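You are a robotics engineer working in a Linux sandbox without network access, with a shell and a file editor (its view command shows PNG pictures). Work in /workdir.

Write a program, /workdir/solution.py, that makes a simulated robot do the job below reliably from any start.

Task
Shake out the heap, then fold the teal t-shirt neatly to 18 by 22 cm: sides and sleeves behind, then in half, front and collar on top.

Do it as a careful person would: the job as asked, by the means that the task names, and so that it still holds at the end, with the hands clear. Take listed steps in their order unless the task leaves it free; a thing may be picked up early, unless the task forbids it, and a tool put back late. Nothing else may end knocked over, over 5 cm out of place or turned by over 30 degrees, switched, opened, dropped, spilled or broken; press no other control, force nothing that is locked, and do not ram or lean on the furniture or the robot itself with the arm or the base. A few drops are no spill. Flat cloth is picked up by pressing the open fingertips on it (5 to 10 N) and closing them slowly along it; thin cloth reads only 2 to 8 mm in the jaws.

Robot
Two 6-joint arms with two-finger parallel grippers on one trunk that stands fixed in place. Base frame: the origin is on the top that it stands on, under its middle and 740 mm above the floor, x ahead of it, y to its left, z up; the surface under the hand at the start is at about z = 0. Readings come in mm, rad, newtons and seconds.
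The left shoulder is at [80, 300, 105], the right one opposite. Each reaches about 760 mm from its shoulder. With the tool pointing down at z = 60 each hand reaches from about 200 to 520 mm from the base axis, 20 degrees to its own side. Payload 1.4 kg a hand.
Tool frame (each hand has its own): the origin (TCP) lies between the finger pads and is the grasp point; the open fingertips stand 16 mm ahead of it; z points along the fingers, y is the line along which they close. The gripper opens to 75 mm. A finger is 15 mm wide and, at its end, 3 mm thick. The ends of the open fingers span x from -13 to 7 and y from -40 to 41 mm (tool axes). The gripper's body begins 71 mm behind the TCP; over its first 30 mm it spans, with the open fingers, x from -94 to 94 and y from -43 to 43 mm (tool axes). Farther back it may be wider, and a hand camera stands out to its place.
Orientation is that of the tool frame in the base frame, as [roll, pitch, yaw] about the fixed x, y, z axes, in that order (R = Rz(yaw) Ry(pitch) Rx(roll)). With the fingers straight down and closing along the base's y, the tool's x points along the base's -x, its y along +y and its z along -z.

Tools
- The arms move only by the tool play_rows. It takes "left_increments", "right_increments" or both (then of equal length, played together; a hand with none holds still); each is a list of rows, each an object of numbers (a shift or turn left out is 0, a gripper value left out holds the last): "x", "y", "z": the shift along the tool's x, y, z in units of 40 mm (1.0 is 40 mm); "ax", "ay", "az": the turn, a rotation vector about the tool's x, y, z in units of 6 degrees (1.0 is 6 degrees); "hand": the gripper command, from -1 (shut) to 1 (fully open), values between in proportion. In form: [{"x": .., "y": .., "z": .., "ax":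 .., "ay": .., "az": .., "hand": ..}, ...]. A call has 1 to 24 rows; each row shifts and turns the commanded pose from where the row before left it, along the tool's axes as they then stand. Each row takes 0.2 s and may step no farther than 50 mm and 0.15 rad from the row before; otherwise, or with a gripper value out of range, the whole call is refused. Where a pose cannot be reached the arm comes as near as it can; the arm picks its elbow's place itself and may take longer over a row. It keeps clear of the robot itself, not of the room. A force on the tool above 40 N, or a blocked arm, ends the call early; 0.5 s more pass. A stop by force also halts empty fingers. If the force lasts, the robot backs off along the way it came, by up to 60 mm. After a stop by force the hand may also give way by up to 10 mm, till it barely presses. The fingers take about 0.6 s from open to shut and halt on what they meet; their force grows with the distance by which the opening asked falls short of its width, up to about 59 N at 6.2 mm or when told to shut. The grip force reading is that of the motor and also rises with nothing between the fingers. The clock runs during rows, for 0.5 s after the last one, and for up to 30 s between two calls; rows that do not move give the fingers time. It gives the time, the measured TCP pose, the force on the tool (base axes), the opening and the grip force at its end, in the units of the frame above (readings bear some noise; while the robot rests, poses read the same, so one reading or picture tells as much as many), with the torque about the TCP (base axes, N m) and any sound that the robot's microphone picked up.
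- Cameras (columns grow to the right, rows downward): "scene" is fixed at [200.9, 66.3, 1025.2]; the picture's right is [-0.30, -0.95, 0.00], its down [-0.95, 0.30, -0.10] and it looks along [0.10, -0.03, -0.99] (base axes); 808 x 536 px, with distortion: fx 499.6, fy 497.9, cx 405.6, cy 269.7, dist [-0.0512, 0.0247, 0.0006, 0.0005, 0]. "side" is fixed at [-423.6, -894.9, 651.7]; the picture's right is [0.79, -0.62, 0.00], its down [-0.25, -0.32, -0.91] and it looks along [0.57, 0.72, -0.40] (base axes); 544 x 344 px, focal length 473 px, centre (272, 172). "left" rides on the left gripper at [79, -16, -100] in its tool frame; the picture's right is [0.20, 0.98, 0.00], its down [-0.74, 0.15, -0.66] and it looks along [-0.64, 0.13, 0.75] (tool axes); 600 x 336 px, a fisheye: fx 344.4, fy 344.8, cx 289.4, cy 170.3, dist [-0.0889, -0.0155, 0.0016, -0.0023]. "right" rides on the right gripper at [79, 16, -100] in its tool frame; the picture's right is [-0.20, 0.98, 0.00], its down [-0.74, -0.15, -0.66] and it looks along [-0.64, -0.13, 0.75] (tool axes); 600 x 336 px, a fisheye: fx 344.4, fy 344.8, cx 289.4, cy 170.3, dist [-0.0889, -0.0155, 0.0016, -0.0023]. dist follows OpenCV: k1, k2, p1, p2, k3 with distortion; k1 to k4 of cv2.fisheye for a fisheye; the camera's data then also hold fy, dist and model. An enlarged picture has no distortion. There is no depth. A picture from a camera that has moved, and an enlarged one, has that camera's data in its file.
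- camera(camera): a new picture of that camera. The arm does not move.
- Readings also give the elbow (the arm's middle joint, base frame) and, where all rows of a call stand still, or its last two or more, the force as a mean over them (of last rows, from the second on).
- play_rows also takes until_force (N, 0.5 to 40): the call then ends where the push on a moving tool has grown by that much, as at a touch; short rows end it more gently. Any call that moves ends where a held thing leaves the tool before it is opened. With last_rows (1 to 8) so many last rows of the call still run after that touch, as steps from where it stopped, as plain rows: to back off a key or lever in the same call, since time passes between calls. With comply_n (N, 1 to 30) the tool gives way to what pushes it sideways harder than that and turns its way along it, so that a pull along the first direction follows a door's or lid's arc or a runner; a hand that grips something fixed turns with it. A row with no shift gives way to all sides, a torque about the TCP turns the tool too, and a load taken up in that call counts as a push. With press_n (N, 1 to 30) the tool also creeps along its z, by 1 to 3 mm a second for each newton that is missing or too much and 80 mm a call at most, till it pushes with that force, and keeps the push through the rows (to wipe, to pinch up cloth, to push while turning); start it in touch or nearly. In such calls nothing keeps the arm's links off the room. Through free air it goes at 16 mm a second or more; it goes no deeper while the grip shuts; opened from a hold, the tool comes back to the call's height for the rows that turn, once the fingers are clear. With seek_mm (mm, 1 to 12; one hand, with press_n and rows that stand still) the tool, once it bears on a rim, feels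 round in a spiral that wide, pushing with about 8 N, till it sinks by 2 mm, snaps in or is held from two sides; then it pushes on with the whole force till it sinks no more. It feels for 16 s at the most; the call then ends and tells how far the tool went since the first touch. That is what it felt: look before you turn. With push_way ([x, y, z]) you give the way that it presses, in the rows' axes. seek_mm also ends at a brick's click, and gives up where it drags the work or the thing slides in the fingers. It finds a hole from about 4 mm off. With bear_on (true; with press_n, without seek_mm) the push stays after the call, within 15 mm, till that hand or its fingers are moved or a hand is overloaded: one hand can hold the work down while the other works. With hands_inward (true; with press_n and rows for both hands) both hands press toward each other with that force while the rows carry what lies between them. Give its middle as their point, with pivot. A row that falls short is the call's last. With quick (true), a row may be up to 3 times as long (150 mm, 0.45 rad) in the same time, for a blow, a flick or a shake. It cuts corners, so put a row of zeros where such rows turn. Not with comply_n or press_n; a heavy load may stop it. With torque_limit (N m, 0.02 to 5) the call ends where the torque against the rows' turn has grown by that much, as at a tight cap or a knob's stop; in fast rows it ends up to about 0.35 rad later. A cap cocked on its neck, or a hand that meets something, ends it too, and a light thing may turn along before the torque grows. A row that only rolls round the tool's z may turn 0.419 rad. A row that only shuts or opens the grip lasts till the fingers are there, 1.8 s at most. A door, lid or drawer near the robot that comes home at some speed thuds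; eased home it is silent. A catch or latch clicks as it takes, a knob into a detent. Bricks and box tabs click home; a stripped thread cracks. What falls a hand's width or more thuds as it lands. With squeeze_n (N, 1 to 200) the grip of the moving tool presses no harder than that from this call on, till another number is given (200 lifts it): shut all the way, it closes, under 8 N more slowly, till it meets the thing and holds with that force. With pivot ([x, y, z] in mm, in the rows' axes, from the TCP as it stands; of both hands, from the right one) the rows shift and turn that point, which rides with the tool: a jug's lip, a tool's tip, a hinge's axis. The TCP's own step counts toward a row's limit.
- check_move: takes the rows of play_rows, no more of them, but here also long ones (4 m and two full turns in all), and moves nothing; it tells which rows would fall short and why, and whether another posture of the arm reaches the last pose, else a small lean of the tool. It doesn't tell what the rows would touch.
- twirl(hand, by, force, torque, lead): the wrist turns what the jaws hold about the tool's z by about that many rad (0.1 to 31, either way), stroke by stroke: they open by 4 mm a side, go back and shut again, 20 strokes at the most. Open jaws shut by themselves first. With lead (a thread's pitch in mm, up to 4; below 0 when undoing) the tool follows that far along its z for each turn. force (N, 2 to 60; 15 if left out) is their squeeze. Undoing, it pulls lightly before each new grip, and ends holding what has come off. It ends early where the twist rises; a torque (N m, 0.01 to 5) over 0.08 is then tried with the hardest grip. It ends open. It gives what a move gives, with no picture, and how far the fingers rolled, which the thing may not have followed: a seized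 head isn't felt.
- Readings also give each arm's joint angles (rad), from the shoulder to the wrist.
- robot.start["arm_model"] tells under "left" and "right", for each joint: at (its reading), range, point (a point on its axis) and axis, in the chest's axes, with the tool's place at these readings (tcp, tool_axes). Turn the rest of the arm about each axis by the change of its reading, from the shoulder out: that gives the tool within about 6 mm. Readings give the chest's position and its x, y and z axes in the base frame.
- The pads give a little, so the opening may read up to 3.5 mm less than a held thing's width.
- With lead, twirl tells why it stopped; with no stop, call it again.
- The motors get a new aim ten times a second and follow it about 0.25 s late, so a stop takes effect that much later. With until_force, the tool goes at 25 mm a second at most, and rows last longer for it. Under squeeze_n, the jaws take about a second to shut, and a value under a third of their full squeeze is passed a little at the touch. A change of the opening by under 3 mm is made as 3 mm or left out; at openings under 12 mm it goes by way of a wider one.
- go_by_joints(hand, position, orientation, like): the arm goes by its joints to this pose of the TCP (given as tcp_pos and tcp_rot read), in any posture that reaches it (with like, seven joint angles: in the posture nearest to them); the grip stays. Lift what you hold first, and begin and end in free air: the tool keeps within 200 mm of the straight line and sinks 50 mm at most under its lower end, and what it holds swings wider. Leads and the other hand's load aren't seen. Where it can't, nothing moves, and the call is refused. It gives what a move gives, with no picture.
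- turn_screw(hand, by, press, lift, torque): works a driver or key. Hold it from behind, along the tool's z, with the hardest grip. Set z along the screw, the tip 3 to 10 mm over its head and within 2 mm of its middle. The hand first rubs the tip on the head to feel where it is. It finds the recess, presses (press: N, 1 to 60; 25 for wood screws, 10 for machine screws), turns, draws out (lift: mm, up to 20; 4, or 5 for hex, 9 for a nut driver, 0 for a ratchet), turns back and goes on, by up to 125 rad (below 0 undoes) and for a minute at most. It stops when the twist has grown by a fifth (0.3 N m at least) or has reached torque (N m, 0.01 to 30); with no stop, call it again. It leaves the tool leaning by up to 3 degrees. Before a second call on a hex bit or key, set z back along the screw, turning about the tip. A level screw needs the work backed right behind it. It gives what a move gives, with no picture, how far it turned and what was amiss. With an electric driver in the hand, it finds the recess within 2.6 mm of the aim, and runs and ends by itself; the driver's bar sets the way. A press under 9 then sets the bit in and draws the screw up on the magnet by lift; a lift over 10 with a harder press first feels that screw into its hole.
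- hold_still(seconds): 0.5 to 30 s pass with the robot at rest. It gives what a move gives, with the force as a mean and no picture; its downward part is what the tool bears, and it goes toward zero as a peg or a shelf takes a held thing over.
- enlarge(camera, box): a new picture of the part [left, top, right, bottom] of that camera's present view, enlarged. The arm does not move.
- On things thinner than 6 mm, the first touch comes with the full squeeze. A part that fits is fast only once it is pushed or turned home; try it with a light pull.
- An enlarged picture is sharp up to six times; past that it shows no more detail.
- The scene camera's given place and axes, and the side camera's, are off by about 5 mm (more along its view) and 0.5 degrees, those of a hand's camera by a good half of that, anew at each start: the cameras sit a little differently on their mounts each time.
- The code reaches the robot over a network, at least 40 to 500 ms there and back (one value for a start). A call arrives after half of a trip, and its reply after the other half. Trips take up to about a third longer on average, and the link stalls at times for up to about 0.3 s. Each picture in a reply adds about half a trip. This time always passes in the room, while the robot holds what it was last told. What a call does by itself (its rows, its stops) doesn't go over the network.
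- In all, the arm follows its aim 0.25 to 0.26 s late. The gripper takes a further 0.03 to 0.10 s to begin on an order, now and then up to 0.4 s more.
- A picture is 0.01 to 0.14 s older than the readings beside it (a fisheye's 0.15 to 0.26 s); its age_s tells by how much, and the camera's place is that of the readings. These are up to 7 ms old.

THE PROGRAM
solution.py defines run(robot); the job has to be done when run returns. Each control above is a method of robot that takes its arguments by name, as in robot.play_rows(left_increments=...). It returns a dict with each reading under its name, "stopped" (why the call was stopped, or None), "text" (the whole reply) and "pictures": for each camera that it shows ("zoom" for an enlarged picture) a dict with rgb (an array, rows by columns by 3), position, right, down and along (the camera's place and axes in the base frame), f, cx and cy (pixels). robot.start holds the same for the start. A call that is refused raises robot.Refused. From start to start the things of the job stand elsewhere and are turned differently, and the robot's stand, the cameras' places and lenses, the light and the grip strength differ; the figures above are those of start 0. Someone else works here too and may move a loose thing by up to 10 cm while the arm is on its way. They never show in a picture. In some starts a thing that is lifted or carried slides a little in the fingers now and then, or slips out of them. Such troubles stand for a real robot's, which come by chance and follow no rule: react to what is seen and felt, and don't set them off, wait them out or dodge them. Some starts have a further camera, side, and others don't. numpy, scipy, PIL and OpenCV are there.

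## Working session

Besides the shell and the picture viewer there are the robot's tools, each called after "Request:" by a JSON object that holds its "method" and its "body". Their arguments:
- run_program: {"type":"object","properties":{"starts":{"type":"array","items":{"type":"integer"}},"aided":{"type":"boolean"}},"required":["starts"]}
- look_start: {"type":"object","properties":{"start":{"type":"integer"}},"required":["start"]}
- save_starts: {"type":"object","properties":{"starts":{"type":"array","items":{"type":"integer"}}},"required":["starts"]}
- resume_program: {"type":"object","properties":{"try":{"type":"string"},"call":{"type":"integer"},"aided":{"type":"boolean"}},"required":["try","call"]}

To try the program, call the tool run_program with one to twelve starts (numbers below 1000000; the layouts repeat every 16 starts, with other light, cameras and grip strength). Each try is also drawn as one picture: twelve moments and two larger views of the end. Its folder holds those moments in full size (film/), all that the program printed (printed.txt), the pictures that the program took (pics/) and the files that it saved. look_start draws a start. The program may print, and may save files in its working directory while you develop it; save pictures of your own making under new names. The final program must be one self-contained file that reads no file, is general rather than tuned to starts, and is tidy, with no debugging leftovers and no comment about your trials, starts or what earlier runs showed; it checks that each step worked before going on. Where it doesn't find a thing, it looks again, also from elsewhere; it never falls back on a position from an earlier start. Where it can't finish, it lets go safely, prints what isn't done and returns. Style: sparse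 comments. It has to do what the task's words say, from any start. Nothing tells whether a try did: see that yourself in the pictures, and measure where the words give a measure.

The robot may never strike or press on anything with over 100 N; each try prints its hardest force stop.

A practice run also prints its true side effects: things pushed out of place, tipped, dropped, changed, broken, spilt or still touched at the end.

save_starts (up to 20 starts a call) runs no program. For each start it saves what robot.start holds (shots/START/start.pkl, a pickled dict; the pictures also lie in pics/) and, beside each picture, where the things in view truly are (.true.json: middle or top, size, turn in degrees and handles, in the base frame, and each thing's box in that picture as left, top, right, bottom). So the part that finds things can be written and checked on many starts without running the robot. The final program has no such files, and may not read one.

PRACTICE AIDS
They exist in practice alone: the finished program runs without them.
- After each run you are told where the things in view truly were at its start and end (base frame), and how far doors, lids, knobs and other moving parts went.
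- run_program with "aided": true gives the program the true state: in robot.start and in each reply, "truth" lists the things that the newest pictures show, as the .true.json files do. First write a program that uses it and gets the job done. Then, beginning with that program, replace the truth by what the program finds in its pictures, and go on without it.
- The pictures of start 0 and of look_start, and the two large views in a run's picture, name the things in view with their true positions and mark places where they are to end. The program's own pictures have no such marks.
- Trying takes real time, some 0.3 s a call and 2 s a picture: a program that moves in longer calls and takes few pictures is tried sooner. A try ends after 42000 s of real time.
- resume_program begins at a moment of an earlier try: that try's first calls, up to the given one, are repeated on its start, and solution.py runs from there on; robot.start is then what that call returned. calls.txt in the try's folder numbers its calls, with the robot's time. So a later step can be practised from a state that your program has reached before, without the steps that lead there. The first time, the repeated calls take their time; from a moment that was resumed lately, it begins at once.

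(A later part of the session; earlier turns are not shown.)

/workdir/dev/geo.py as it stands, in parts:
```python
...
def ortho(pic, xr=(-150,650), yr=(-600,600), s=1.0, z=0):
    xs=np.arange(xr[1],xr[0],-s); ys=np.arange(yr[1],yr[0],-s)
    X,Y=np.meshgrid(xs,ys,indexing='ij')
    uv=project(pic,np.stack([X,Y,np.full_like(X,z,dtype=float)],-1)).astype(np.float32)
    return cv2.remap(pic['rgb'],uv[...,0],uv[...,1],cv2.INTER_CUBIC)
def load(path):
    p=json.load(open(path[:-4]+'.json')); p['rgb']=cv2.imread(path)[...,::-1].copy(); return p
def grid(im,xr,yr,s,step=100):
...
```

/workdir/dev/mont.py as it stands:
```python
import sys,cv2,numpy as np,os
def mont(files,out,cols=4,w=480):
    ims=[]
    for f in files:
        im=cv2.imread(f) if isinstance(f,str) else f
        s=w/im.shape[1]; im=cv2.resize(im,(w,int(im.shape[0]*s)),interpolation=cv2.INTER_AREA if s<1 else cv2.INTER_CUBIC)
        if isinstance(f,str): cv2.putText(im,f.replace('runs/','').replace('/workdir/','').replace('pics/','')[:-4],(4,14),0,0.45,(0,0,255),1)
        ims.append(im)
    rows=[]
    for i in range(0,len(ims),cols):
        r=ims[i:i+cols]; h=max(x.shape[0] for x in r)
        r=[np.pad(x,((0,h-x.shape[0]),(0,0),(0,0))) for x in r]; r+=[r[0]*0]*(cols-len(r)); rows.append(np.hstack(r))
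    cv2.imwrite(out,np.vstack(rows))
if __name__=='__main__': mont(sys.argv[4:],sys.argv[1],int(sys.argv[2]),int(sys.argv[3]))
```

```bash
cd /workdir; for s in 0 4; do echo == $s; cat runs/007_start$s/log.txt | cut -c1-220; done; ls runs/007_start*/v*.jpg | wc -l; python3 dev/mont.py dev/m.png 4 480 runs/007_start0/v*.jpg runs/007_start4/v*.jpg
```

```text
== 0
[1.3|3] (3) l [295 407 178] e[ 5 -3 -2] F[3 1 2] o75.0 f0 | r [ 294 -412  180] e[ 4 -2  0] F[ 3 -1  1] o75.0 f0
    v01_heap area 25198 open 0.19 top 97.0 [[152, -132, 2], [178, -78, 1], [181, -18, 1], [213, -169, 1], [205, -95, 61]]
[5.1|59] pressed(11) l [294 407 178] e[ 4 -3 -2] F[2 1 0] o75.0 f0 | r [189 -11  21] e[ 0  3 10] F[-1  1  6] o49.9 f0
[6.6|114] shut(1) l [294 407 178] e[ 4 -3 -2] F[2 0 1] o75.0 f0 | r [189 -12  20] e[0 2 9] F[ 1 -1  3] o4.1 f59
[11.3|241] up(18) l [294 407 178] e[ 4 -3 -2] F[2 0 1] o75.0 f0 | r [264 198 535] e[ 4 -2 -5] F[ 0 -1 -1] o3.8 f59
[14.9|386] drag(14) l [294 407 178] e[ 4 -3 -2] F[1 1 0] o75.0 f0 | r [ 279 -308  105] e[-1  2  5] F[0 1 1] o3.8 f59
    v02_drag0 area 41309 open 0.31 top 114.0 [[233, 77, 2], [207, -20, 38], [270, -303, 87], [310, 39, 10], [304, -203, 2]]
length 408.9429472889084
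[19.2|545] pressed(11) l [193  78  19] e[ 0 -3  8] F[0 0 8] o45.0 f0 | r [ 279 -309  104] e[-1  1  4] F[0 1 0] o3.8 f59
[21.2|607] shut(1) l [191  77  18] e[-2 -4  8] F[0 0 5] o2.2 f59 | r [ 278 -309  104] e[-2  1  4] F[-1  0  0] o3.8 f59
[24.2|691] two up(9) l [326 197 423] e[-4 -2 -7] F[0 0 1] o2.2 f59 | r [ 328 -199  429] e[-2  0 -1] F[ 1  0 -1] o3.8 f59
tension 199.4714736444542 0.0 2.4
[25.3|716] stretch(1) l [329 207 424] e[-1 -5 -6] F[-1 -1 -4] o2.2 f59 | r [ 328 -208  428] e[-2  3 -2] F[ 0  2 -2] o3.8 f59
tension 211.4714736444542 -1.8 8.0
[26.4|737] stretch(1) l [329 217 426] e[-1 -6 -4] F[ 1 -2  1] o2.2 f59 | r [ 330 -218  429] e[ 0  5 -1] F[-1  2  2] o3.8 f59
tension 223.4714736444542 -2.0 11.6
[27.6|761] stretch(1) l [330 226 425] e[  0 -10  -5] F[ 2 -2  3] o2.2 f59 | r [ 330 -227  429] e[ 0  9 -1] F[ 0  2 -2] o3.8 f59
tension 235.4714736444542 -2.1 18.3
[32.1|855] lay(17) l [439 219  56] e[-1 -7 -4] F[ 3 -2  1] o2.2 f59 | r [ 441 -218   59] e[ 1  9 -1] F[3 2 1] o3.8 f59
    v03_lay0 area 81642 open 0.56 top 74.0 [[445, 235, 31], [388, 80, 2], [436, -214, 40], [210, 68, 1], [308, -164, 2]]
[35.0|916] let go(1) l [438 224  55] e[-2 -2 -5] F[ 2  0 -1] o44.8 f0 | r [ 441 -220   59] e[ 1  6 -1] F[2 1 1] o3.8 f59
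[37.9|981] pressed(10) l [215  73  20] e[ 2 -3  9] F[ 1 -1  7] o39.6 f0 | r [ 441 -220   59] e[ 1  6 -1] F[1 1 0] o3.8 f59
[39.1|1012] shut(1) l [215  72  19] e[ 1 -4  8] F[ 0 -2  6] o3.2 f59 | r [ 441 -220   59] e[ 1  6 -1] F[2 2 1] o3.8 f59
[41.9|1078] two up(9) l [331 176 424] e[ 1 -5 -6] F[ 0  0 -3] o3.2 f59 | r [ 330 -177  428] e[ 0  5 -2] F[-1  2 -2] o3.8 f59
tension 181.49070689468988 -0.8 10.0
[43.0|1102] stretch(1) l [330 188 426] e[ 0 -6 -4] F[0 0 1] o3.2 f59 | r [ 330 -189  428] e[ 0  5 -2] F[-1  1 -1] o3.8 f59
tension 193.49070689468988 -0.4 10.6
[44.2|1127] stretch(1) l [331 198 426] e[ 1 -7 -4] F[-1 -2 -3] o3.2 f59 | r [ 332 -200  429] e[ 2  6 -1] F[0 2 2] o3.8 f59
tension 205.49070689468988 -1.9 12.9
[45.2|1149] stretch(1) l [332 206 427] e[  2 -11  -3] F[ 1 -4  2] o3.2 f59 | r [ 332 -208  430] e[2 9 0] F[0 4 0] o3.8 f59
tension 217.49070689468988 -3.7 20.1
[49.9|1258] lay(17) l [439 199  58] e[-1 -8 -2] F[ 2 -2  0] o3.2 f59 | r [ 438 -201   58] e[-2  7 -2] F[3 2 1] o3.8 f59
    v04_lay1 area 87654 open 0.61 top 64.0 [[195, 161, 5], [206, -118, 2], [433, -197, 39], [441, 199, 31], [390, -37, 10]]
[52.4|1343] let go(1) l [440 204  58] e[ 0 -3 -2] F[1 0 0] o44.5 f0 | r [ 438 -205   57] e[-2  3 -3] F[3 1 1] o45.0 f0
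[54.4|1385] park(6) l [294 411 179] e[ 4  1 -1] F[ 0 -1  0] o74.5 f0 | r [ 293 -411  180] e[ 3 -1  0] F[ 0  0 -1] o75.0 f0
    v05_open area 90356 open 0.64 top 41.0 [[200, 164, 2], [205, -118, 2], [443, -217, 1], [443, 186, 4], [382, -48, 6]]
[58.7|1414] pressed(11) l [215 153  18] e[ 1 -2  7] F[1 0 8] o39.5 f0 | r [ 215 -103   20] e[0 1 9] F[ 0 -1  9] o39.8 f0
[61.1|1498] shut(1) l [213 150  18] e[-1 -4  6] F[ 0 -1  7] o3.4 f59 | r [ 215 -102   20] e[0 2 9] F[ 1 -1  9] o3.7 f59
[63.9|1594] hem up(9) l [329 116 470] e[ -1  -4 -10] F[ 1  0 -3] o3.2 f59 | r [ 330 -122  472] e[ 0 -2 -8] F[2 2 2] o3.2 f59
tension 120 -0.9 2.2
[65.0|1634] stretch(1) l [330 125 474] e[ 0 -7 -6] F[-1  0  0] o3.2 f59 | r [ 327 -131  476] e[-3  1 -4] F[0 2 2] o3.2 f58
tension 132 -1.0 8.1
[66.0|1672] stretch(1) l [326 135 480] e[-4 -9  0] F[-2 -1 -6] o3.2 f60 | r [ 327 -137  478] e[-3  7 -2] F[ 0  2 -5] o3.2 f59
tension 144 -1.1 15.8
[67.3|1707] stretch(1) l [329 140 479] e[ -1 -16  -1] F[ 0 -3 -3] o3.4 f59 | r [ 329 -142  477] e[-1 14 -3] F[ 0  4 -4] o3.2 f59
tension 156 -3.2 29.5
[73.0|1908] lay(21) l [469 132  31] e[ -1 -10  -4] F[ 5 -2 -1] o3.0 f59 | r [ 468 -130   31] e[-2 11 -4] F[4 4 1] o2.9 f59
    v06_laid area 100805 open 0.72 top 40.0 [[458, 141, 6], [455, -135, 8], [264, -196, 1], [242, 191, 1], [139, -2, 2]]
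[75.1|1968] let go(1) l [470 136  30] e[-1 -5 -5] F[ 1  0 -1] o45.1 f0 | r [ 470 -135   32] e[ 0  6 -3] F[2 1 0] o44.8 f0
[77.4|2000] park(7) l [291 410 175] e[ 1 -1 -5] F[-1 -1 -1] o75.0 f0 | r [ 289 -409  176] e[-1  1 -4] F[ 1  0 -1] o74.6 f0
    v07_flat area 105847 open 0.73 top 35.0 [[457, 142, 13], [454, -133, 8], [264, -196, 1], [241, 191, 1], [139, -2, 2]]
== 4
[1.2|3] (3) l [295 410 180] e[5 0 0] F[0 0 0] o75.0 f0 | r [ 291 -412  177] e[ 1 -2 -3] F[2 0 0] o75.0 f0
    v01_heap area 25943 open 0.19 top 97.0 [[256, -158, 2], [264, -99, 1], [247, -41, 1], [327, -174, 1], [294, -106, 61]]
[10.5|174] press+shut(17) l [293 410 179] e[ 3  0 -1] F[3 1 1] o75.0 f0 | r [256 -40  18] e[2 0 5] F[2 1 3] o3.9 f19
[15.0|295] up(18) l [293 410 179] e[ 3  0 -1] F[2 0 0] o75.0 f0 | r [265 197 543] e[ 5 -3  3] F[ 0  0 -1] o3.8 f19
[18.4|417] drag(14) l [293 410 179] e[ 3  0 -1] F[1 0 0] o75.0 f0 | r [ 278 -307  105] e[-2  3  5] F[0 0 2] o3.6 f18
    v02_drag0 area 49746 open 0.34 top 131.0 [[219, 86, 3], [354, -55, 11], [275, -305, 90], [236, 16, 1], [190, -207, 10]]
length 410.15765469781746
[23.9|595] press+shut(16) l [186  76  20] e[ 0 -5  7] F[ 0 -2  6] o2.9 f55 | r [ 277 -308  105] e[-3  2  5] F[0 0 0] o3.6 f18
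[26.3|656] two up(9) l [329 199 423] e[-1 -1 -7] F[ 0  0 -3] o2.9 f55 | r [ 328 -195  424] e[-2  5 -6] F[ 1  0 -1] o3.6 f18
tension 200.07882734890873 0.1 5.5
[27.2|683] stretch(1) l [329 208 426] e[-1 -4 -4] F[ 1 -2  0] o2.9 f55 | r [ 330 -206  426] e[ 0  6 -4] F[2 1 3] o3.8 f19
tension 212.07882734890873 -1.6 10.3
[28.1|700] stretch(1) l [328 217 428] e[-2 -7 -2] F[-1 -3 -3] o2.9 f54 | r [ 330 -215  429] e[ 0  9 -1] F[ 0  4 -1] o3.8 f19
tension 224.07882734890873 -3.5 16.8
[32.5|795] lay(17) l [438 209  56] e[-2 -7 -4] F[ 4 -2  2] o2.9 f55 | r [ 440 -210   57] e[ 0  6 -3] F[4 3 1] o3.8 f19
    v03_lay0 area 76734 open 0.5 top 86.0 [[455, 205, 41], [407, 84, 2], [441, -206, 43], [218, 70, 4], [311, -158, 2]]
[34.2|835] let go(1) l [438 212  56] e[-2 -3 -4] F[2 0 0] o44.9 f0 | r [ 440 -210   57] e[ 0  5 -3] F[2 1 0] o3.6 f18
[42.7|1018] press+shut(15) l [229  69  20] e[ 0 -5  7] F[-1 -2  5] o3.5 f22 | r [ 440 -211   57] e[ 0  4 -3] F[2 2 0] o3.6 f18
[45.1|1074] two up(9) l [329 170 425] e[-1 -2 -5] F[ 0 -2  3] o3.4 f21 | r [ 329 -169  426] e[-1  4 -4] F[ 0  0 -4] o3.6 f19
tension 172.31435456741497 -1.1 5.7
[46.0|1095] stretch(1) l [331 180 428] e[ 1 -4 -2] F[ 0 -2  0] o3.4 f22 | r [ 329 -183  428] e[-1  2 -2] F[ 0  1 -1] o3.8 f19
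tension 184.31435456741497 -1.2 5.6
[46.9|1112] stretch(1) l [329 192 429] e[-1 -5 -1] F[ 1 -2  4] o3.4 f21 | r [ 330 -193  429] e[ 0  4 -1] F[2 1 4] o3.8 f18
tension 196.31435456741497 -1.6 8.2
[47.8|1130] stretch(1) l [328 202 428] e[-2 -6 -2] F[ 1 -3  4] o3.4 f21 | r [ 329 -204  428] e[-1  4 -2] F[0 2 0] o3.8 f18
tension 208.31435456741497 -2.3 10.4
[48.6|1147] stretch(1) l [329 210 428] e[ -1 -10  -2] F[ 0 -2  0] o3.4 f21 | r [ 330 -211  429] e[ 0  9 -1] F[0 4 2] o3.9 f19
tension 220.31435456741497 -3.1 19.5
[53.0|1248] lay(17) l [441 201  57] e[  1 -10  -3] F[ 4 -3  1] o3.4 f21 | r [ 440 -205   53] e[ 0  6 -7] F[3 3 0] o3.9 f19
    v04_lay1 area 87050 open 0.59 top 75.0 [[230, 151, 2], [206, -139, 2], [441, -201, 40], [435, 200, 36], [382, -34, 19]]
[54.9|1314] let go(1) l [441 203  57] e[ 1 -8 -3] F[ 2 -1  0] o3.2 f21 | r [ 439 -207   54] e[-1  4 -6] F[2 1 0] o44.9 f0
[63.4|1602] press+shut(15) l [441 203  57] e[ 1 -7 -3] F[ 2 -1  0] o3.2 f21 | r [ 197 -121   20] e[1 0 6] F[ 1 -1  4] o4.0 f18
[65.9|1693] two up(9) l [328 194 422] e[-2 -4 -8] F[-1  0 -1] o3.2 f21 | r [ 327 -194  424] e[-3  4 -6] F[-1  0 -6] o3.8 f16
tension 198.107453815142 -0.5 7.9
[66.9|1718] stretch(1) l [329 205 425] e[-1 -5 -5] F[1 0 0] o3.2 f21 | r [ 329 -207  427] e[-1  3 -3] F[-1  1 -3] o3.8 f17
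tension 210.107453815142 -0.6 8.1
[67.8|1741] stretch(1) l [330 218 426] e[ 0 -4 -4] F[ 0 -1 -1] o3.2 f21 | r [ 330 -218  429] e[ 0  4 -1] F[ 0  0 -4] o3.6 f16
tension 222.107453815142 -0.6 8.1
[68.9|1774] stretch(1) l [330 228 427] e[ 0 -6 -3] F[ 0 -2 -3] o3.2 f21 | r [ 330 -228  429] e[ 0  6 -1] F[2 0 4] o3.6 f16
tension 234.107453815142 -1.1 12.0
[69.8|1806] stretch(1) l [330 238 428] e[ 0 -8 -2] F[ 0 -1 -1] o3.4 f21 | r [ 331 -239  428] e[ 1  8 -2] F[ 0  1 -2] o3.8 f16
[74.2|1940] lay(17) l [440 232  58] e[ 0 -6 -2] F[ 1 -1  0] o3.2 f21 | r [ 440 -232   57] e[ 0  7 -3] F[2 2 0] o3.6 f16
    v05_lay2 area 56001 open 0.39 top 63.0 [[320, -25, 13], [456, -225, 31], [256, -124, 7], [435, 231, 37], [406, 56, 2]]
[75.9|2001] let go(1) l [440 234  58] e[ 0 -5 -2] F[ 2 -1  0] o45.2 f0 | r [ 440 -235   56] e[ 0  3 -4] F[2 0 0] o45.2 f0
[77.5|2019] park(5) l [294 414 180] e[4 4 0] F[3 1 2] o75.0 f0 | r [ 294 -411  180] e[ 4 -1  0] F[ 3 -1  2] o75.0 f0
    v06_open area 58716 open 0.44 top 50.0 [[320, -26, 14], [473, -258, 9], [255, -124, 6], [436, 203, 24], [404, 53, 3]]
[86.7|2235] press+shut(16) l [335 -37  26] e[ 4 -1 13] F[0 1 5] o6.8 f36 | r [ 471 -249   14] e[ 1 -2  5] F[-2 -1  1] o3.5 f15
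[89.9|2327] hem up(12) l [330 117 471] e[ 0 -3 -9] F[-1 -1 -1] o6.5 f33 | r [ 330 -120  471] e[ 0  0 -9] F[ 0 -2 -3] o3.4 f14
tension 120 0.3 2.2
[90.9|2367] stretch(1) l [329 128 476] e[-1 -4 -4] F[ 1 -2  0] o6.5 f34 | r [ 330 -130  475] e[ 0  2 -5] F[-1  2  0] o3.4 f14
tension 132 -1.9 6.7
[91.7|2401] stretch(1) l [328 138 478] e[-2 -6 -2] F[-2 -2 -5] o6.5 f35 | r [ 328 -140  480] e[-2  4  0] F[-1  3 -3] o3.4 f14
tension 144 -2.1 10.9
[92.5|2437] stretch(1) l [331 143 477] e[  1 -13  -3] F[ 0 -3  2] o6.5 f34 | r [ 330 -146  480] e[ 0 10  0] F[0 4 2] o3.4 f14
tension 156 -3.6 22.2
[98.0|2555] lay(21) l [468 136  37] e[-2 -9  2] F[ 0 -2  0] o6.0 f32 | r [ 470 -137   30] e[ 0  8 -5] F[2 2 1] o3.2 f14
    v07_laid area 31908 open 0.3 top 53.0 [[451, 138, 18], [471, -134, 22], [382, 130, 39], [260, 143, 1], [380, 183, 41]]
[99.5|2591] let go(1) l [469 140  35] e[-1 -4  0] F[ 1 -1  0] o45.0 f0 | r [ 470 -142   29] e[ 0  3 -6] F[2 1 0] o45.5 f0
[101.6|2639] park(7) l [290 409 172] e[ 0 -1 -8] F[ 1  0 -1] o75.0 f0 | r [ 290 -410  175] e[ 0  0 -5] F[-3  1 -2] o75.0 f0
    v08_flat area 39954 open 0.31 top 55.0 [[456, 139, 51], [481, -142, 15], [378, 125, 37], [260, 143, 1], [382, 185, 33]]
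45
```

View /workdir/dev/m.png

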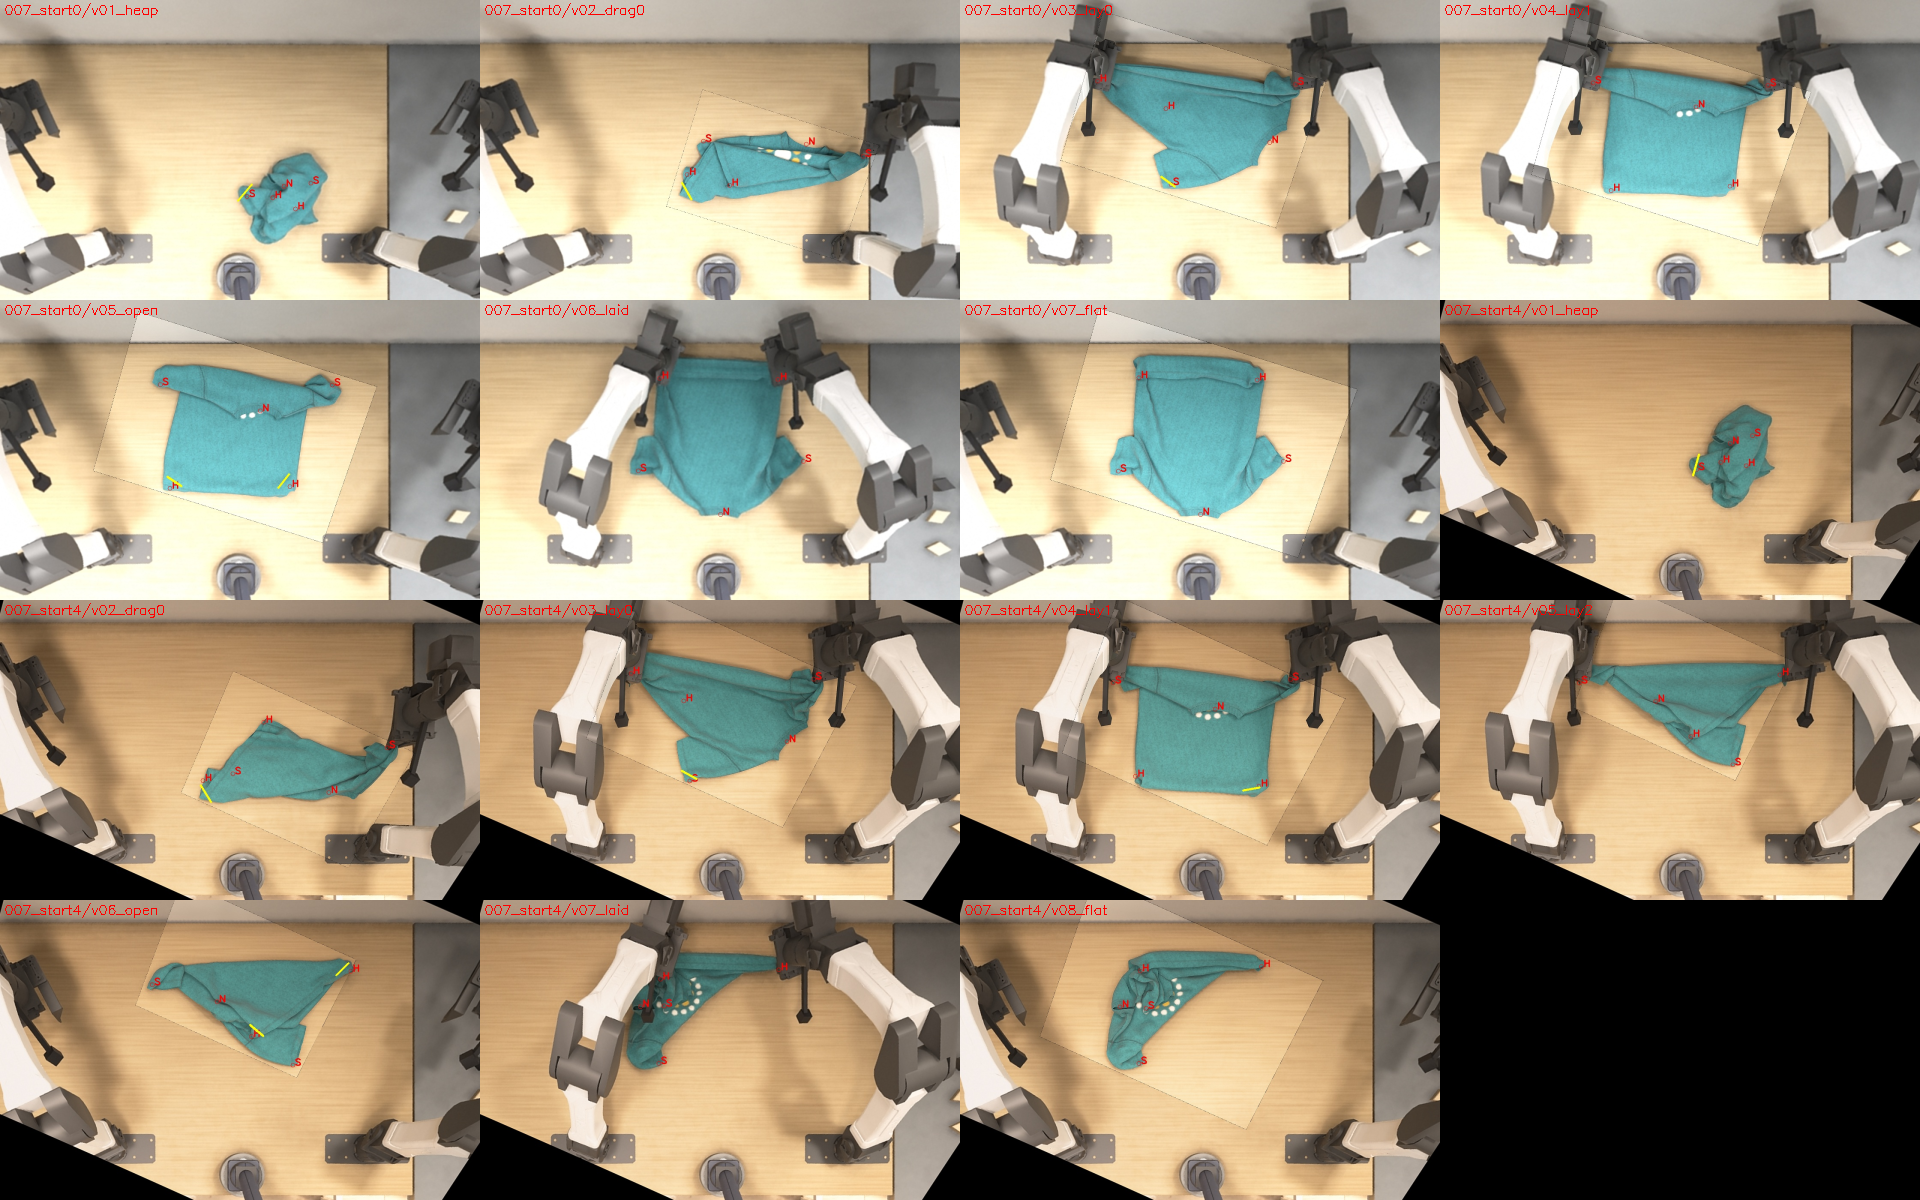

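```bash
cd /workdir; python3 dev/mont.py dev/m.png 5 400 runs/007_start6/v*.jpg runs/007_start9/v*.jpg runs/007_start14/v*.jpg runs/007_start2/v*.jpg; for s in 6 9 14 2; do echo == $s; grep -E "shut|v0|length|!" runs/007_start$s/log.txt | cut -c1-200; done
```

```text
== 6
    v01_heap area 25145 open 0.19 top 97.0 [[251, -178, 2], [265, -119, 1], [254, -59, 1], [320, -200, 1], [295, -129, 61]]
[10.4|303] shut(1) l [292 413 182] e[2 3 2] F[ 1  0 -1] o75.2 f0 | r [254 -68  20] e[ 3 -2  9] F[2 1 6] o6.4 f26
    v02_drag0 area 43639 open 0.31 top 117.0 [[215, 88, 6], [328, -92, 4], [293, -297, 83], [270, 19, 2], [260, -234, 2]]
length 391.67146953830706
[24.2|825] shut(1) l [204  64  19] e[ 4 -1  8] F[0 0 6] o3.2 f54 | r [ 281 -308  101] e[1 2 1] F[1 0 1] o6.4 f24
    v03_lay0 area 65969 open 0.49 top 69.0 [[415, 195, 32], [381, 33, 1], [454, -185, 40], [220, 45, 6], [310, -176, 10]]
[39.3|1230] shut(1) l [220  42  20] e[ 0 -1  9] F[0 0 6] o2.0 f54 | r [ 441 -201   56] e[ 1  5 -4] F[3 2 0] o6.4 f24
    v04_lay1 area 84312 open 0.59 top 83.0 [[239, 99, 2], [196, -199, 2], [454, -183, 44], [440, 195, 41], [398, -56, 69]]
[56.6|1846] shut(1) l [439 202  57] e[-1 -6 -3] F[ 2 -1  1] o1.6 f53 | r [ 195 -197   17] e[1 3 6] F[1 1 4] o1.6 f54
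    v05_lay2 area 82045 open 0.57 top 58.0 [[271, -51, 10], [446, -239, 46], [210, -120, 2], [443, 236, 44], [296, 123, 2]]
    v06_open area 83727 open 0.58 top 40.0 [[271, -51, 9], [454, -252, 2], [210, -120, 2], [436, 232, 9], [295, 123, 2]]
[76.6|2196] shut(1) l [270 -49  21] e[ 2  2 10] F[1 0 4] o3.6 f54 | r [ 448 -234   19] e[2 0 8] F[ 0 -1  2] o2.4 f54
   ! ['left hand out of reach, approached as far as the arm can: row 21 (row 21: the arm would meet the other arm; short by 19.0 mm and 0.087 rad)', 'right hand out of reach, approached as far as the 
    v07_laid area 40879 open 0.45 top 61.0 [[166, 142, 55], [154, -156, 42], [147, 136, 1], [504, 119, 4], [286, 142, 2]]
    v08_flat area 67299 open 0.47 top 45.0 [[160, 140, 44], [140, -147, 24], [148, 135, 1], [505, 119, 4], [288, 141, 3]]
== 9
    v01_heap area 26259 open 0.19 top 97.0 [[204, -273, 2], [231, -219, 1], [235, -159, 1], [265, -311, 1], [258, -236, 61]]
[12.3|287] shut(5) l [295 413 180] e[5 3 0] F[ 1  0 -1] o75.1 f0 | r [ 247 -163   19] e[-2  3  5] F[-1  1  4] o3.8 f12
    v02_drag0 area 51237 open 0.36 top 122.0 [[173, 79, 26], [338, -36, 17], [281, -307, 78], [257, 22, 2], [169, -196, 16]]
length 391.0254026945799
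[32.2|913] shut(5) l [160  50  20] e[ 2 -3  6] F[ 0 -1  5] o3.0 f24 | r [ 281 -306  102] e[1 4 2] F[0 0 0] o3.8 f10
    v03_lay0 area 76824 open 0.53 top 70.0 [[383, 208, 18], [356, 74, 4], [445, -210, 31], [223, 72, 2], [304, -145, 2]]
[49.7|1271] shut(5) l [238  68  19] e[ 3 -1  5] F[ 0 -1  4] o3.0 f52 | r [ 440 -210   57] e[ 0  7 -3] F[2 1 0] o3.8 f10
    v04_lay1 area 86926 open 0.6 top 71.0 [[196, 174, 2], [234, -122, 9], [442, -199, 31], [424, 193, 44], [379, -30, 28]]
[78.2|2140] shut(5) l [206 150  20] e[4 0 6] F[0 1 6] o3.2 f12 | r [ 436 -201   58] e[-4  4 -2] F[1 1 0] o3.8 f10
    v05_lay2 area 47871 open 0.34 top 71.0 [[418, 220, 40], [277, 35, 9], [448, -226, 30], [301, 40, 3], [401, -135, 2]]
    v06_open area 50672 open 0.37 top 51.0 [[458, 241, 15], [276, 33, 8], [430, -246, 10], [301, 38, 3], [399, -137, 2]]
   ! ['right hand out of reach, approached as far as the arm can: row 11 (row 11: the arm would meet the other arm; short by 5.0 mm and 0.0 rad)']
[98.7|2551] shut(5) l [455 219 110] e[-2  1 96] F[-2  2 -1] o0.0 f37 | r [293  22 108] e[-1  0 -1] F[-3 -2  0] o0.0 f35
   ! ['left hand out of reach, approached as far as the arm can: row 11 (row 11: joint 4 at its end (1 is at the shoulder); short by 47.0 mm and 0.087 rad)']
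   ! ["right hand out of reach, approached as far as the arm can: row 17 (row 17: the arm would meet the robot's body; short by 45.0 mm and 0.14 rad)"]
    v07_laid area 46146 open 0.37 top 51.0 [[458, 241, 15], [276, 33, 8], [430, -246, 10], [301, 38, 3], [399, -136, 2]]
   ! ["right hand out of reach, approached as far as the arm can: row 1 (row 1: the arm would meet the robot's body; short by 17.0 mm and 0.14 rad)"]
    v08_flat area 46376 open 0.37 top 51.0 [[458, 241, 15], [276, 33, 8], [430, -246, 10], [301, 38, 3], [399, -136, 2]]
== 14
    v01_heap area 25514 open 0.19 top 97.0 [[247, -191, 2], [280, -140, 1], [290, -81, 1], [304, -235, 1], [304, -160, 61]]
[10.6|314] press+shut(16) l [294 411 179] e[ 4  1 -1] F[2 1 1] o74.9 f0 | r [ 225 -222   21] e[11 -2  8] F[ 0 -1 10] o6.4 f31
    v02_drag0 area 16488 open 0.16 top 148.0 [[276, -282, 39], [348, -225, 3], [382, -239, 11], [293, -186, 2], [363, -345, 78]]
length 162.55358631802355
   ! ['left hand out of reach, approached as far as the arm can: row 10 (row 10: joint 6 at its end (1 is at the shoulder); short by 40.0 mm and 0.07 rad)']
[22.8|812] press+shut(19) l [ 378 -188  118] e[0 0 0] F[-4  5 -2] o45.1 f0 | r [ 278 -309  103] e[-2  1  3] F[0 1 0] o3.8 f60
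    v03_drag1 area 27198 open 0.2 top 78.0 [[247, -280, 4], [351, -246, 2], [410, -216, 10], [307, -271, 1], [393, -358, 26]]
length 690.0264859422302
[42.3|1115] press+shut(11) l [279 309 101] e[-1 -1  1] F[1 0 0] o45.1 f0 | r [ 369 -368   18] e[ 1 -3  5] F[-1 -1  3] o6.4 f8
    v04_lay0 area 28429 open 0.24 top 64.0 [[320, -377, 2], [256, -367, 2], [252, -292, 19], [302, -329, 5], [454, -338, 45]]
   ! ["right hand out of reach, approached as far as the arm can: row 11 (row 11: the arm would meet the robot's body; short by 3.0 mm and 0.0 rad)"]
[54.4|1434] press+shut(16) l [435 335  53] e[-5  0 -7] F[2 0 1] o45.1 f0 | r [ 179 -341   31] e[0 0 0] F[ 5  0 14] o40.0 f0
    v05_lay1 area 19892 open 0.27 top 50.0 [[324, -380, 2], [262, -372, 2], [253, -297, 19], [303, -333, 5], [460, -327, 20]]
   ! ["right hand out of reach, approached as far as the arm can: row 9 (row 9: the arm would meet the robot's body; short by 16.0 mm and 0.0 rad)"]
[70.0|1547] press+shut(16) l [436 244  50] e[ -4  -3 -10] F[2 0 0] o45.1 f0 | r [ 180 -315   50] e[0 0 0] F[10  0 10] o40.3 f0
    v06_lay2 area 20239 open 0.27 top 50.0 [[324, -380, 2], [262, -372, 2], [253, -297, 19], [303, -333, 5], [460, -327, 20]]
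    v07_open area 36722 open 0.27 top 50.0 [[324, -380, 2], [262, -372, 2], [253, -297, 19], [303, -333, 5], [460, -327, 20]]
   ! ['left hand out of reach, approached as far as the arm can: row 13 (row 13: the arm is stretched; short by 30.0 mm and 0.279 rad)']
[88.8|1654] press+shut(20) l [ 248 -341   60] e[0 0 0] F[-1  2  0] o40.0 f0 | r [ 309 -360   30] e[-10  -3  17] F[0 0 3] o40.0 f0
   ! ['left hand out of reach, approached as far as the arm can: row 22 (row 22: the arm would meet the other arm; short by 34.0 mm and 0.175 rad)', 'right hand out of reach, approached as far as the 
    v08_laid area 30733 open 0.27 top 49.0 [[323, -380, 2], [261, -373, 2], [252, -296, 18], [303, -333, 5], [460, -327, 20]]
    v09_flat area 36610 open 0.27 top 49.0 [[323, -380, 2], [261, -373, 2], [252, -296, 18], [303, -333, 5], [460, -327, 20]]
== 2
    v01_heap area 25742 open 0.19 top 97.0 [[201, 117, 2], [168, 66, 1], [158, 7, 1], [144, 161, 1], [144, 86, 61]]
[6.4|114] shut(5) l [293 411 180] e[3 1 0] F[0 0 1] o75.0 f0 | r [144   8  21] e[0 3 7] F[1 1 3] o1.4 f59
    v02_drag0 area 55823 open 0.4 top 91.0 [[328, 104, 2], [373, 2, 13], [286, -314, 74], [293, 45, 1], [355, -143, 2]]
length 457.70127147578904
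[24.2|817] shut(5) l [342 129  17] e[ 0 -1  3] F[0 0 1] o2.7 f14 | r [ 280 -310  103] e[0 0 3] F[1 0 1] o1.3 f59
    v03_lay0 area 88148 open 0.6 top 71.0 [[414, 237, 18], [357, 81, 5], [449, -243, 19], [166, 115, 7], [265, -121, 2]]
[50.0|1282] shut(5) l [176 116  19] e[ 0 -3  5] F[ 0 -1  4] o2.6 f10 | r [ 439 -240   56] e[-1  3 -4] F[2 1 0] o1.1 f59
    v04_lay1 area 89519 open 0.61 top 66.0 [[260, 181, 2], [270, -110, 2], [445, -241, 24], [450, 234, 52], [402, -4, 22]]
    v05_open area 0 open 0.37 top -691.0 [[265, 204, -736], [281, -93, -735], [380, -187, -726], [358, 226, -738], [353, -9, -739]]
```

View /workdir/dev/m.png

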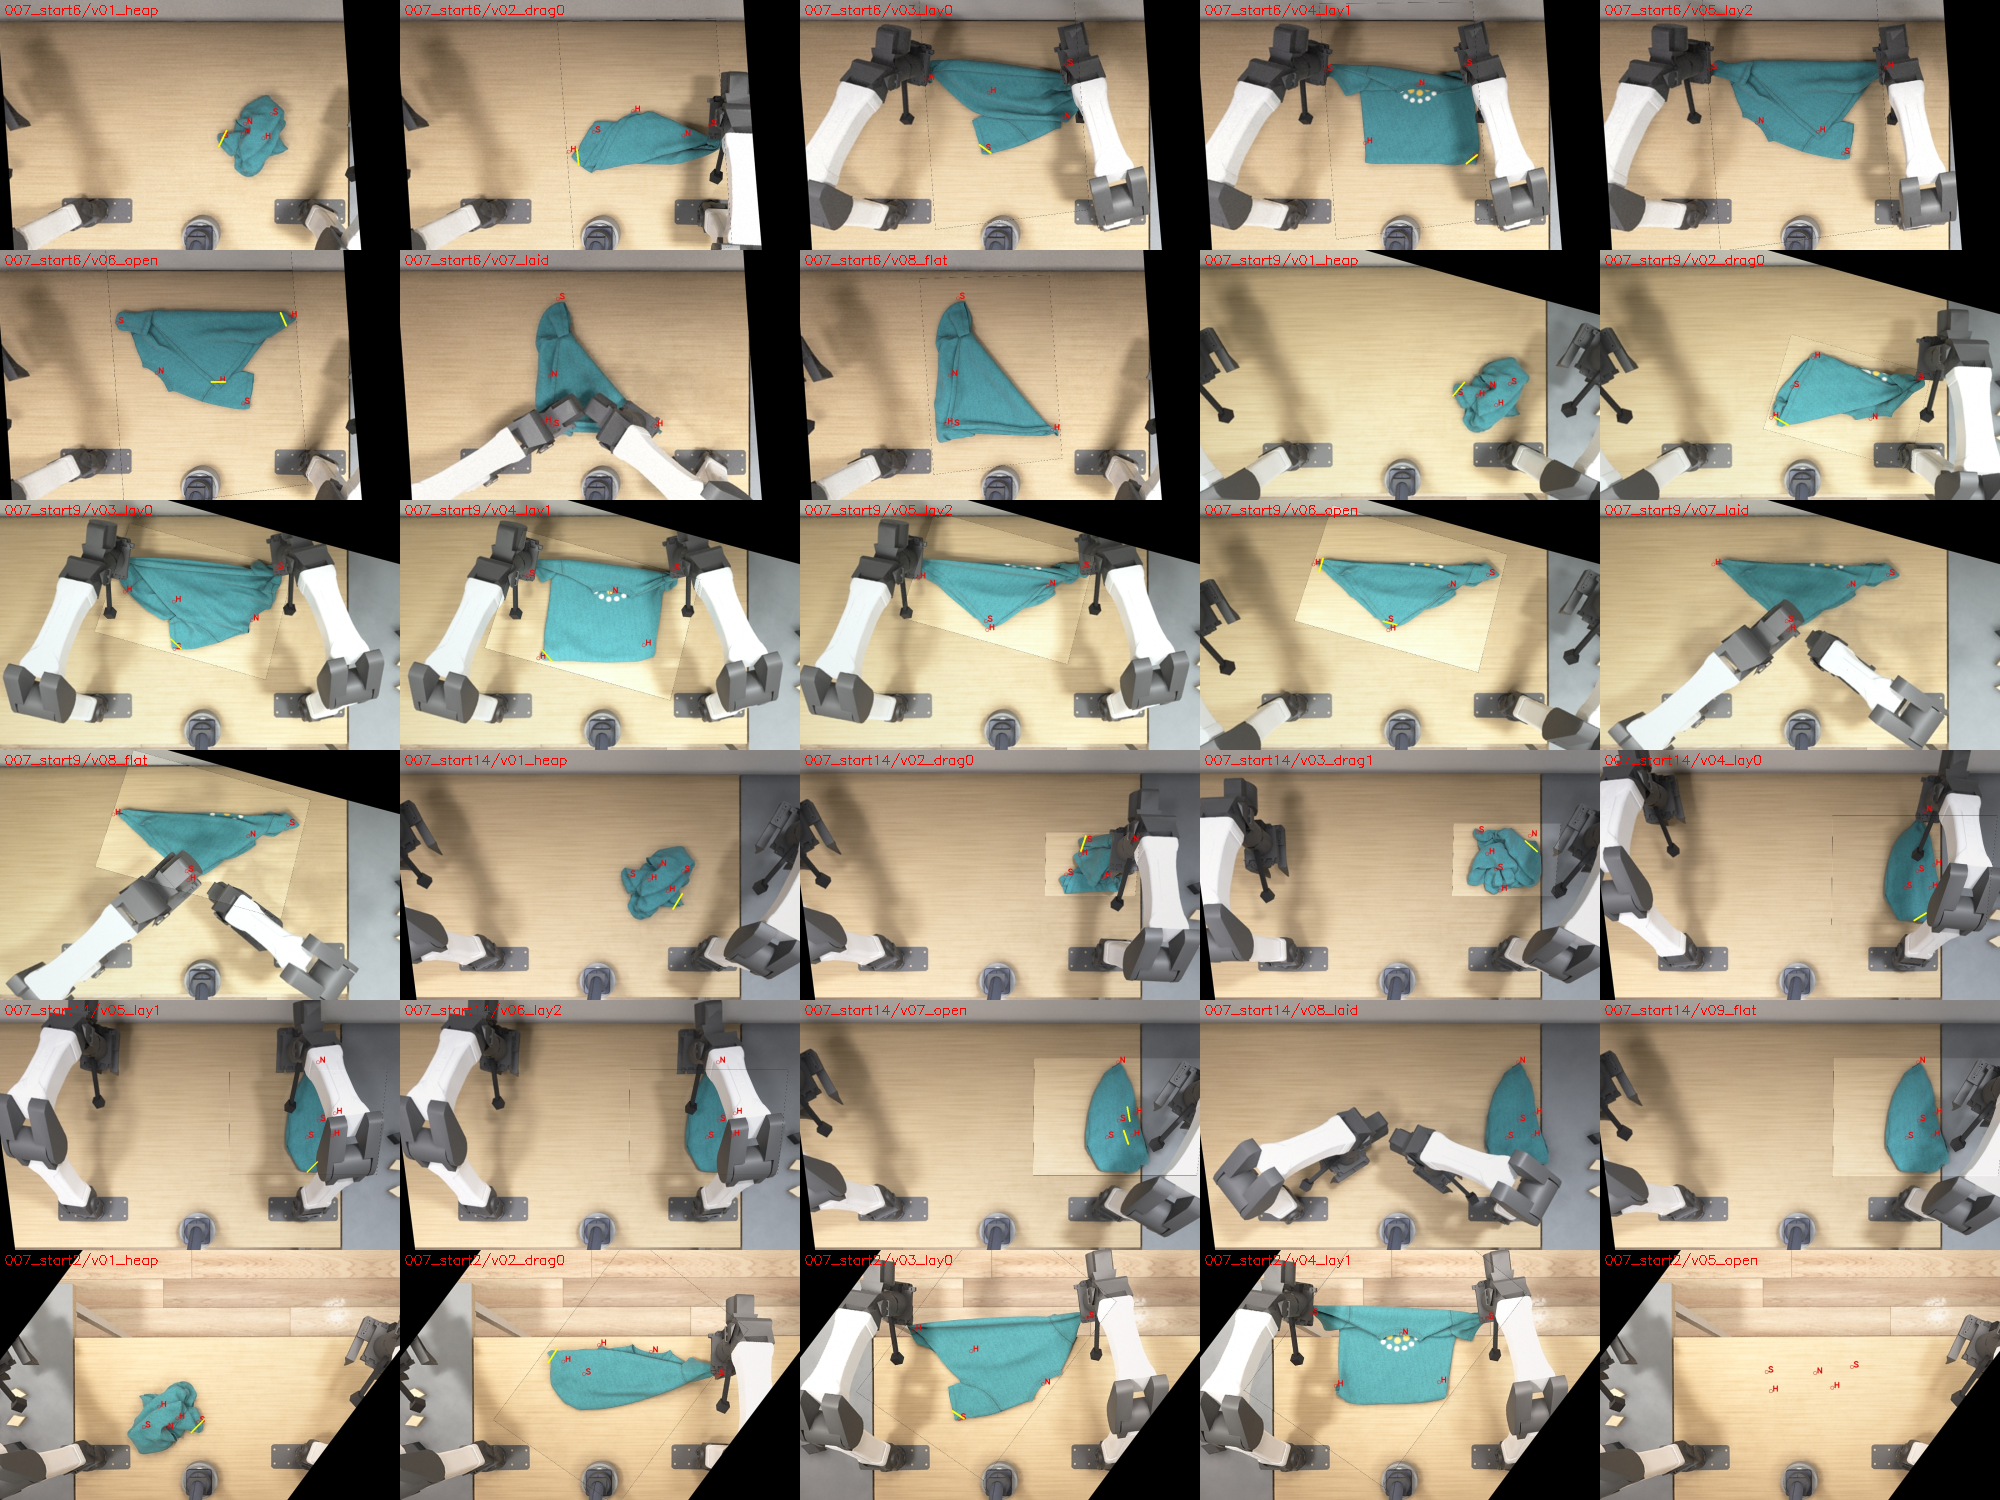

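```bash
cd /workdir; cat > /tmp/a.py <<'E'
import sys; sys.path.insert(0,'dev')
from geo import *
import pickle
r=pickle.load(open('runs/007_start0/v07_flat.pkl','rb'))
print(r['truth'])
xr,yr=(80,560),(-300,300)
a=grid(ortho(r['zoom'],xr,yr,0.6,4),xr,yr,0.6,50)
r2=pickle.load(open('runs/007_start0/v05_open.pkl','rb'))
b=grid(ortho(r2['zoom'],xr,yr,0.6,4),xr,yr,0.6,50)
cv2.imwrite('dev/o.png',np.hstack([a,b])[...,::-1])
E
python3 /tmp/a.py
```

```text
{'name': 'teal t-shirt', 'centre': [339.0, 0.0, 7.0], 'corners': [[169.0, -104.0, 9.0], [473.0, -154.0, 13.0], [506.0, 143.0, 9.0], [237.0, 204.0, 7.0]], 'top_z': 35.0, 'own_corners': [[457.0, 142.0, 13.0], [454.0, -133.0, 8.0], [264.0, -196.0, 1.0], [241.0, 191.0, 1.0]], 'lies_open': 0.73, 'neck': [139.0, -2.0, 2.0]}
```

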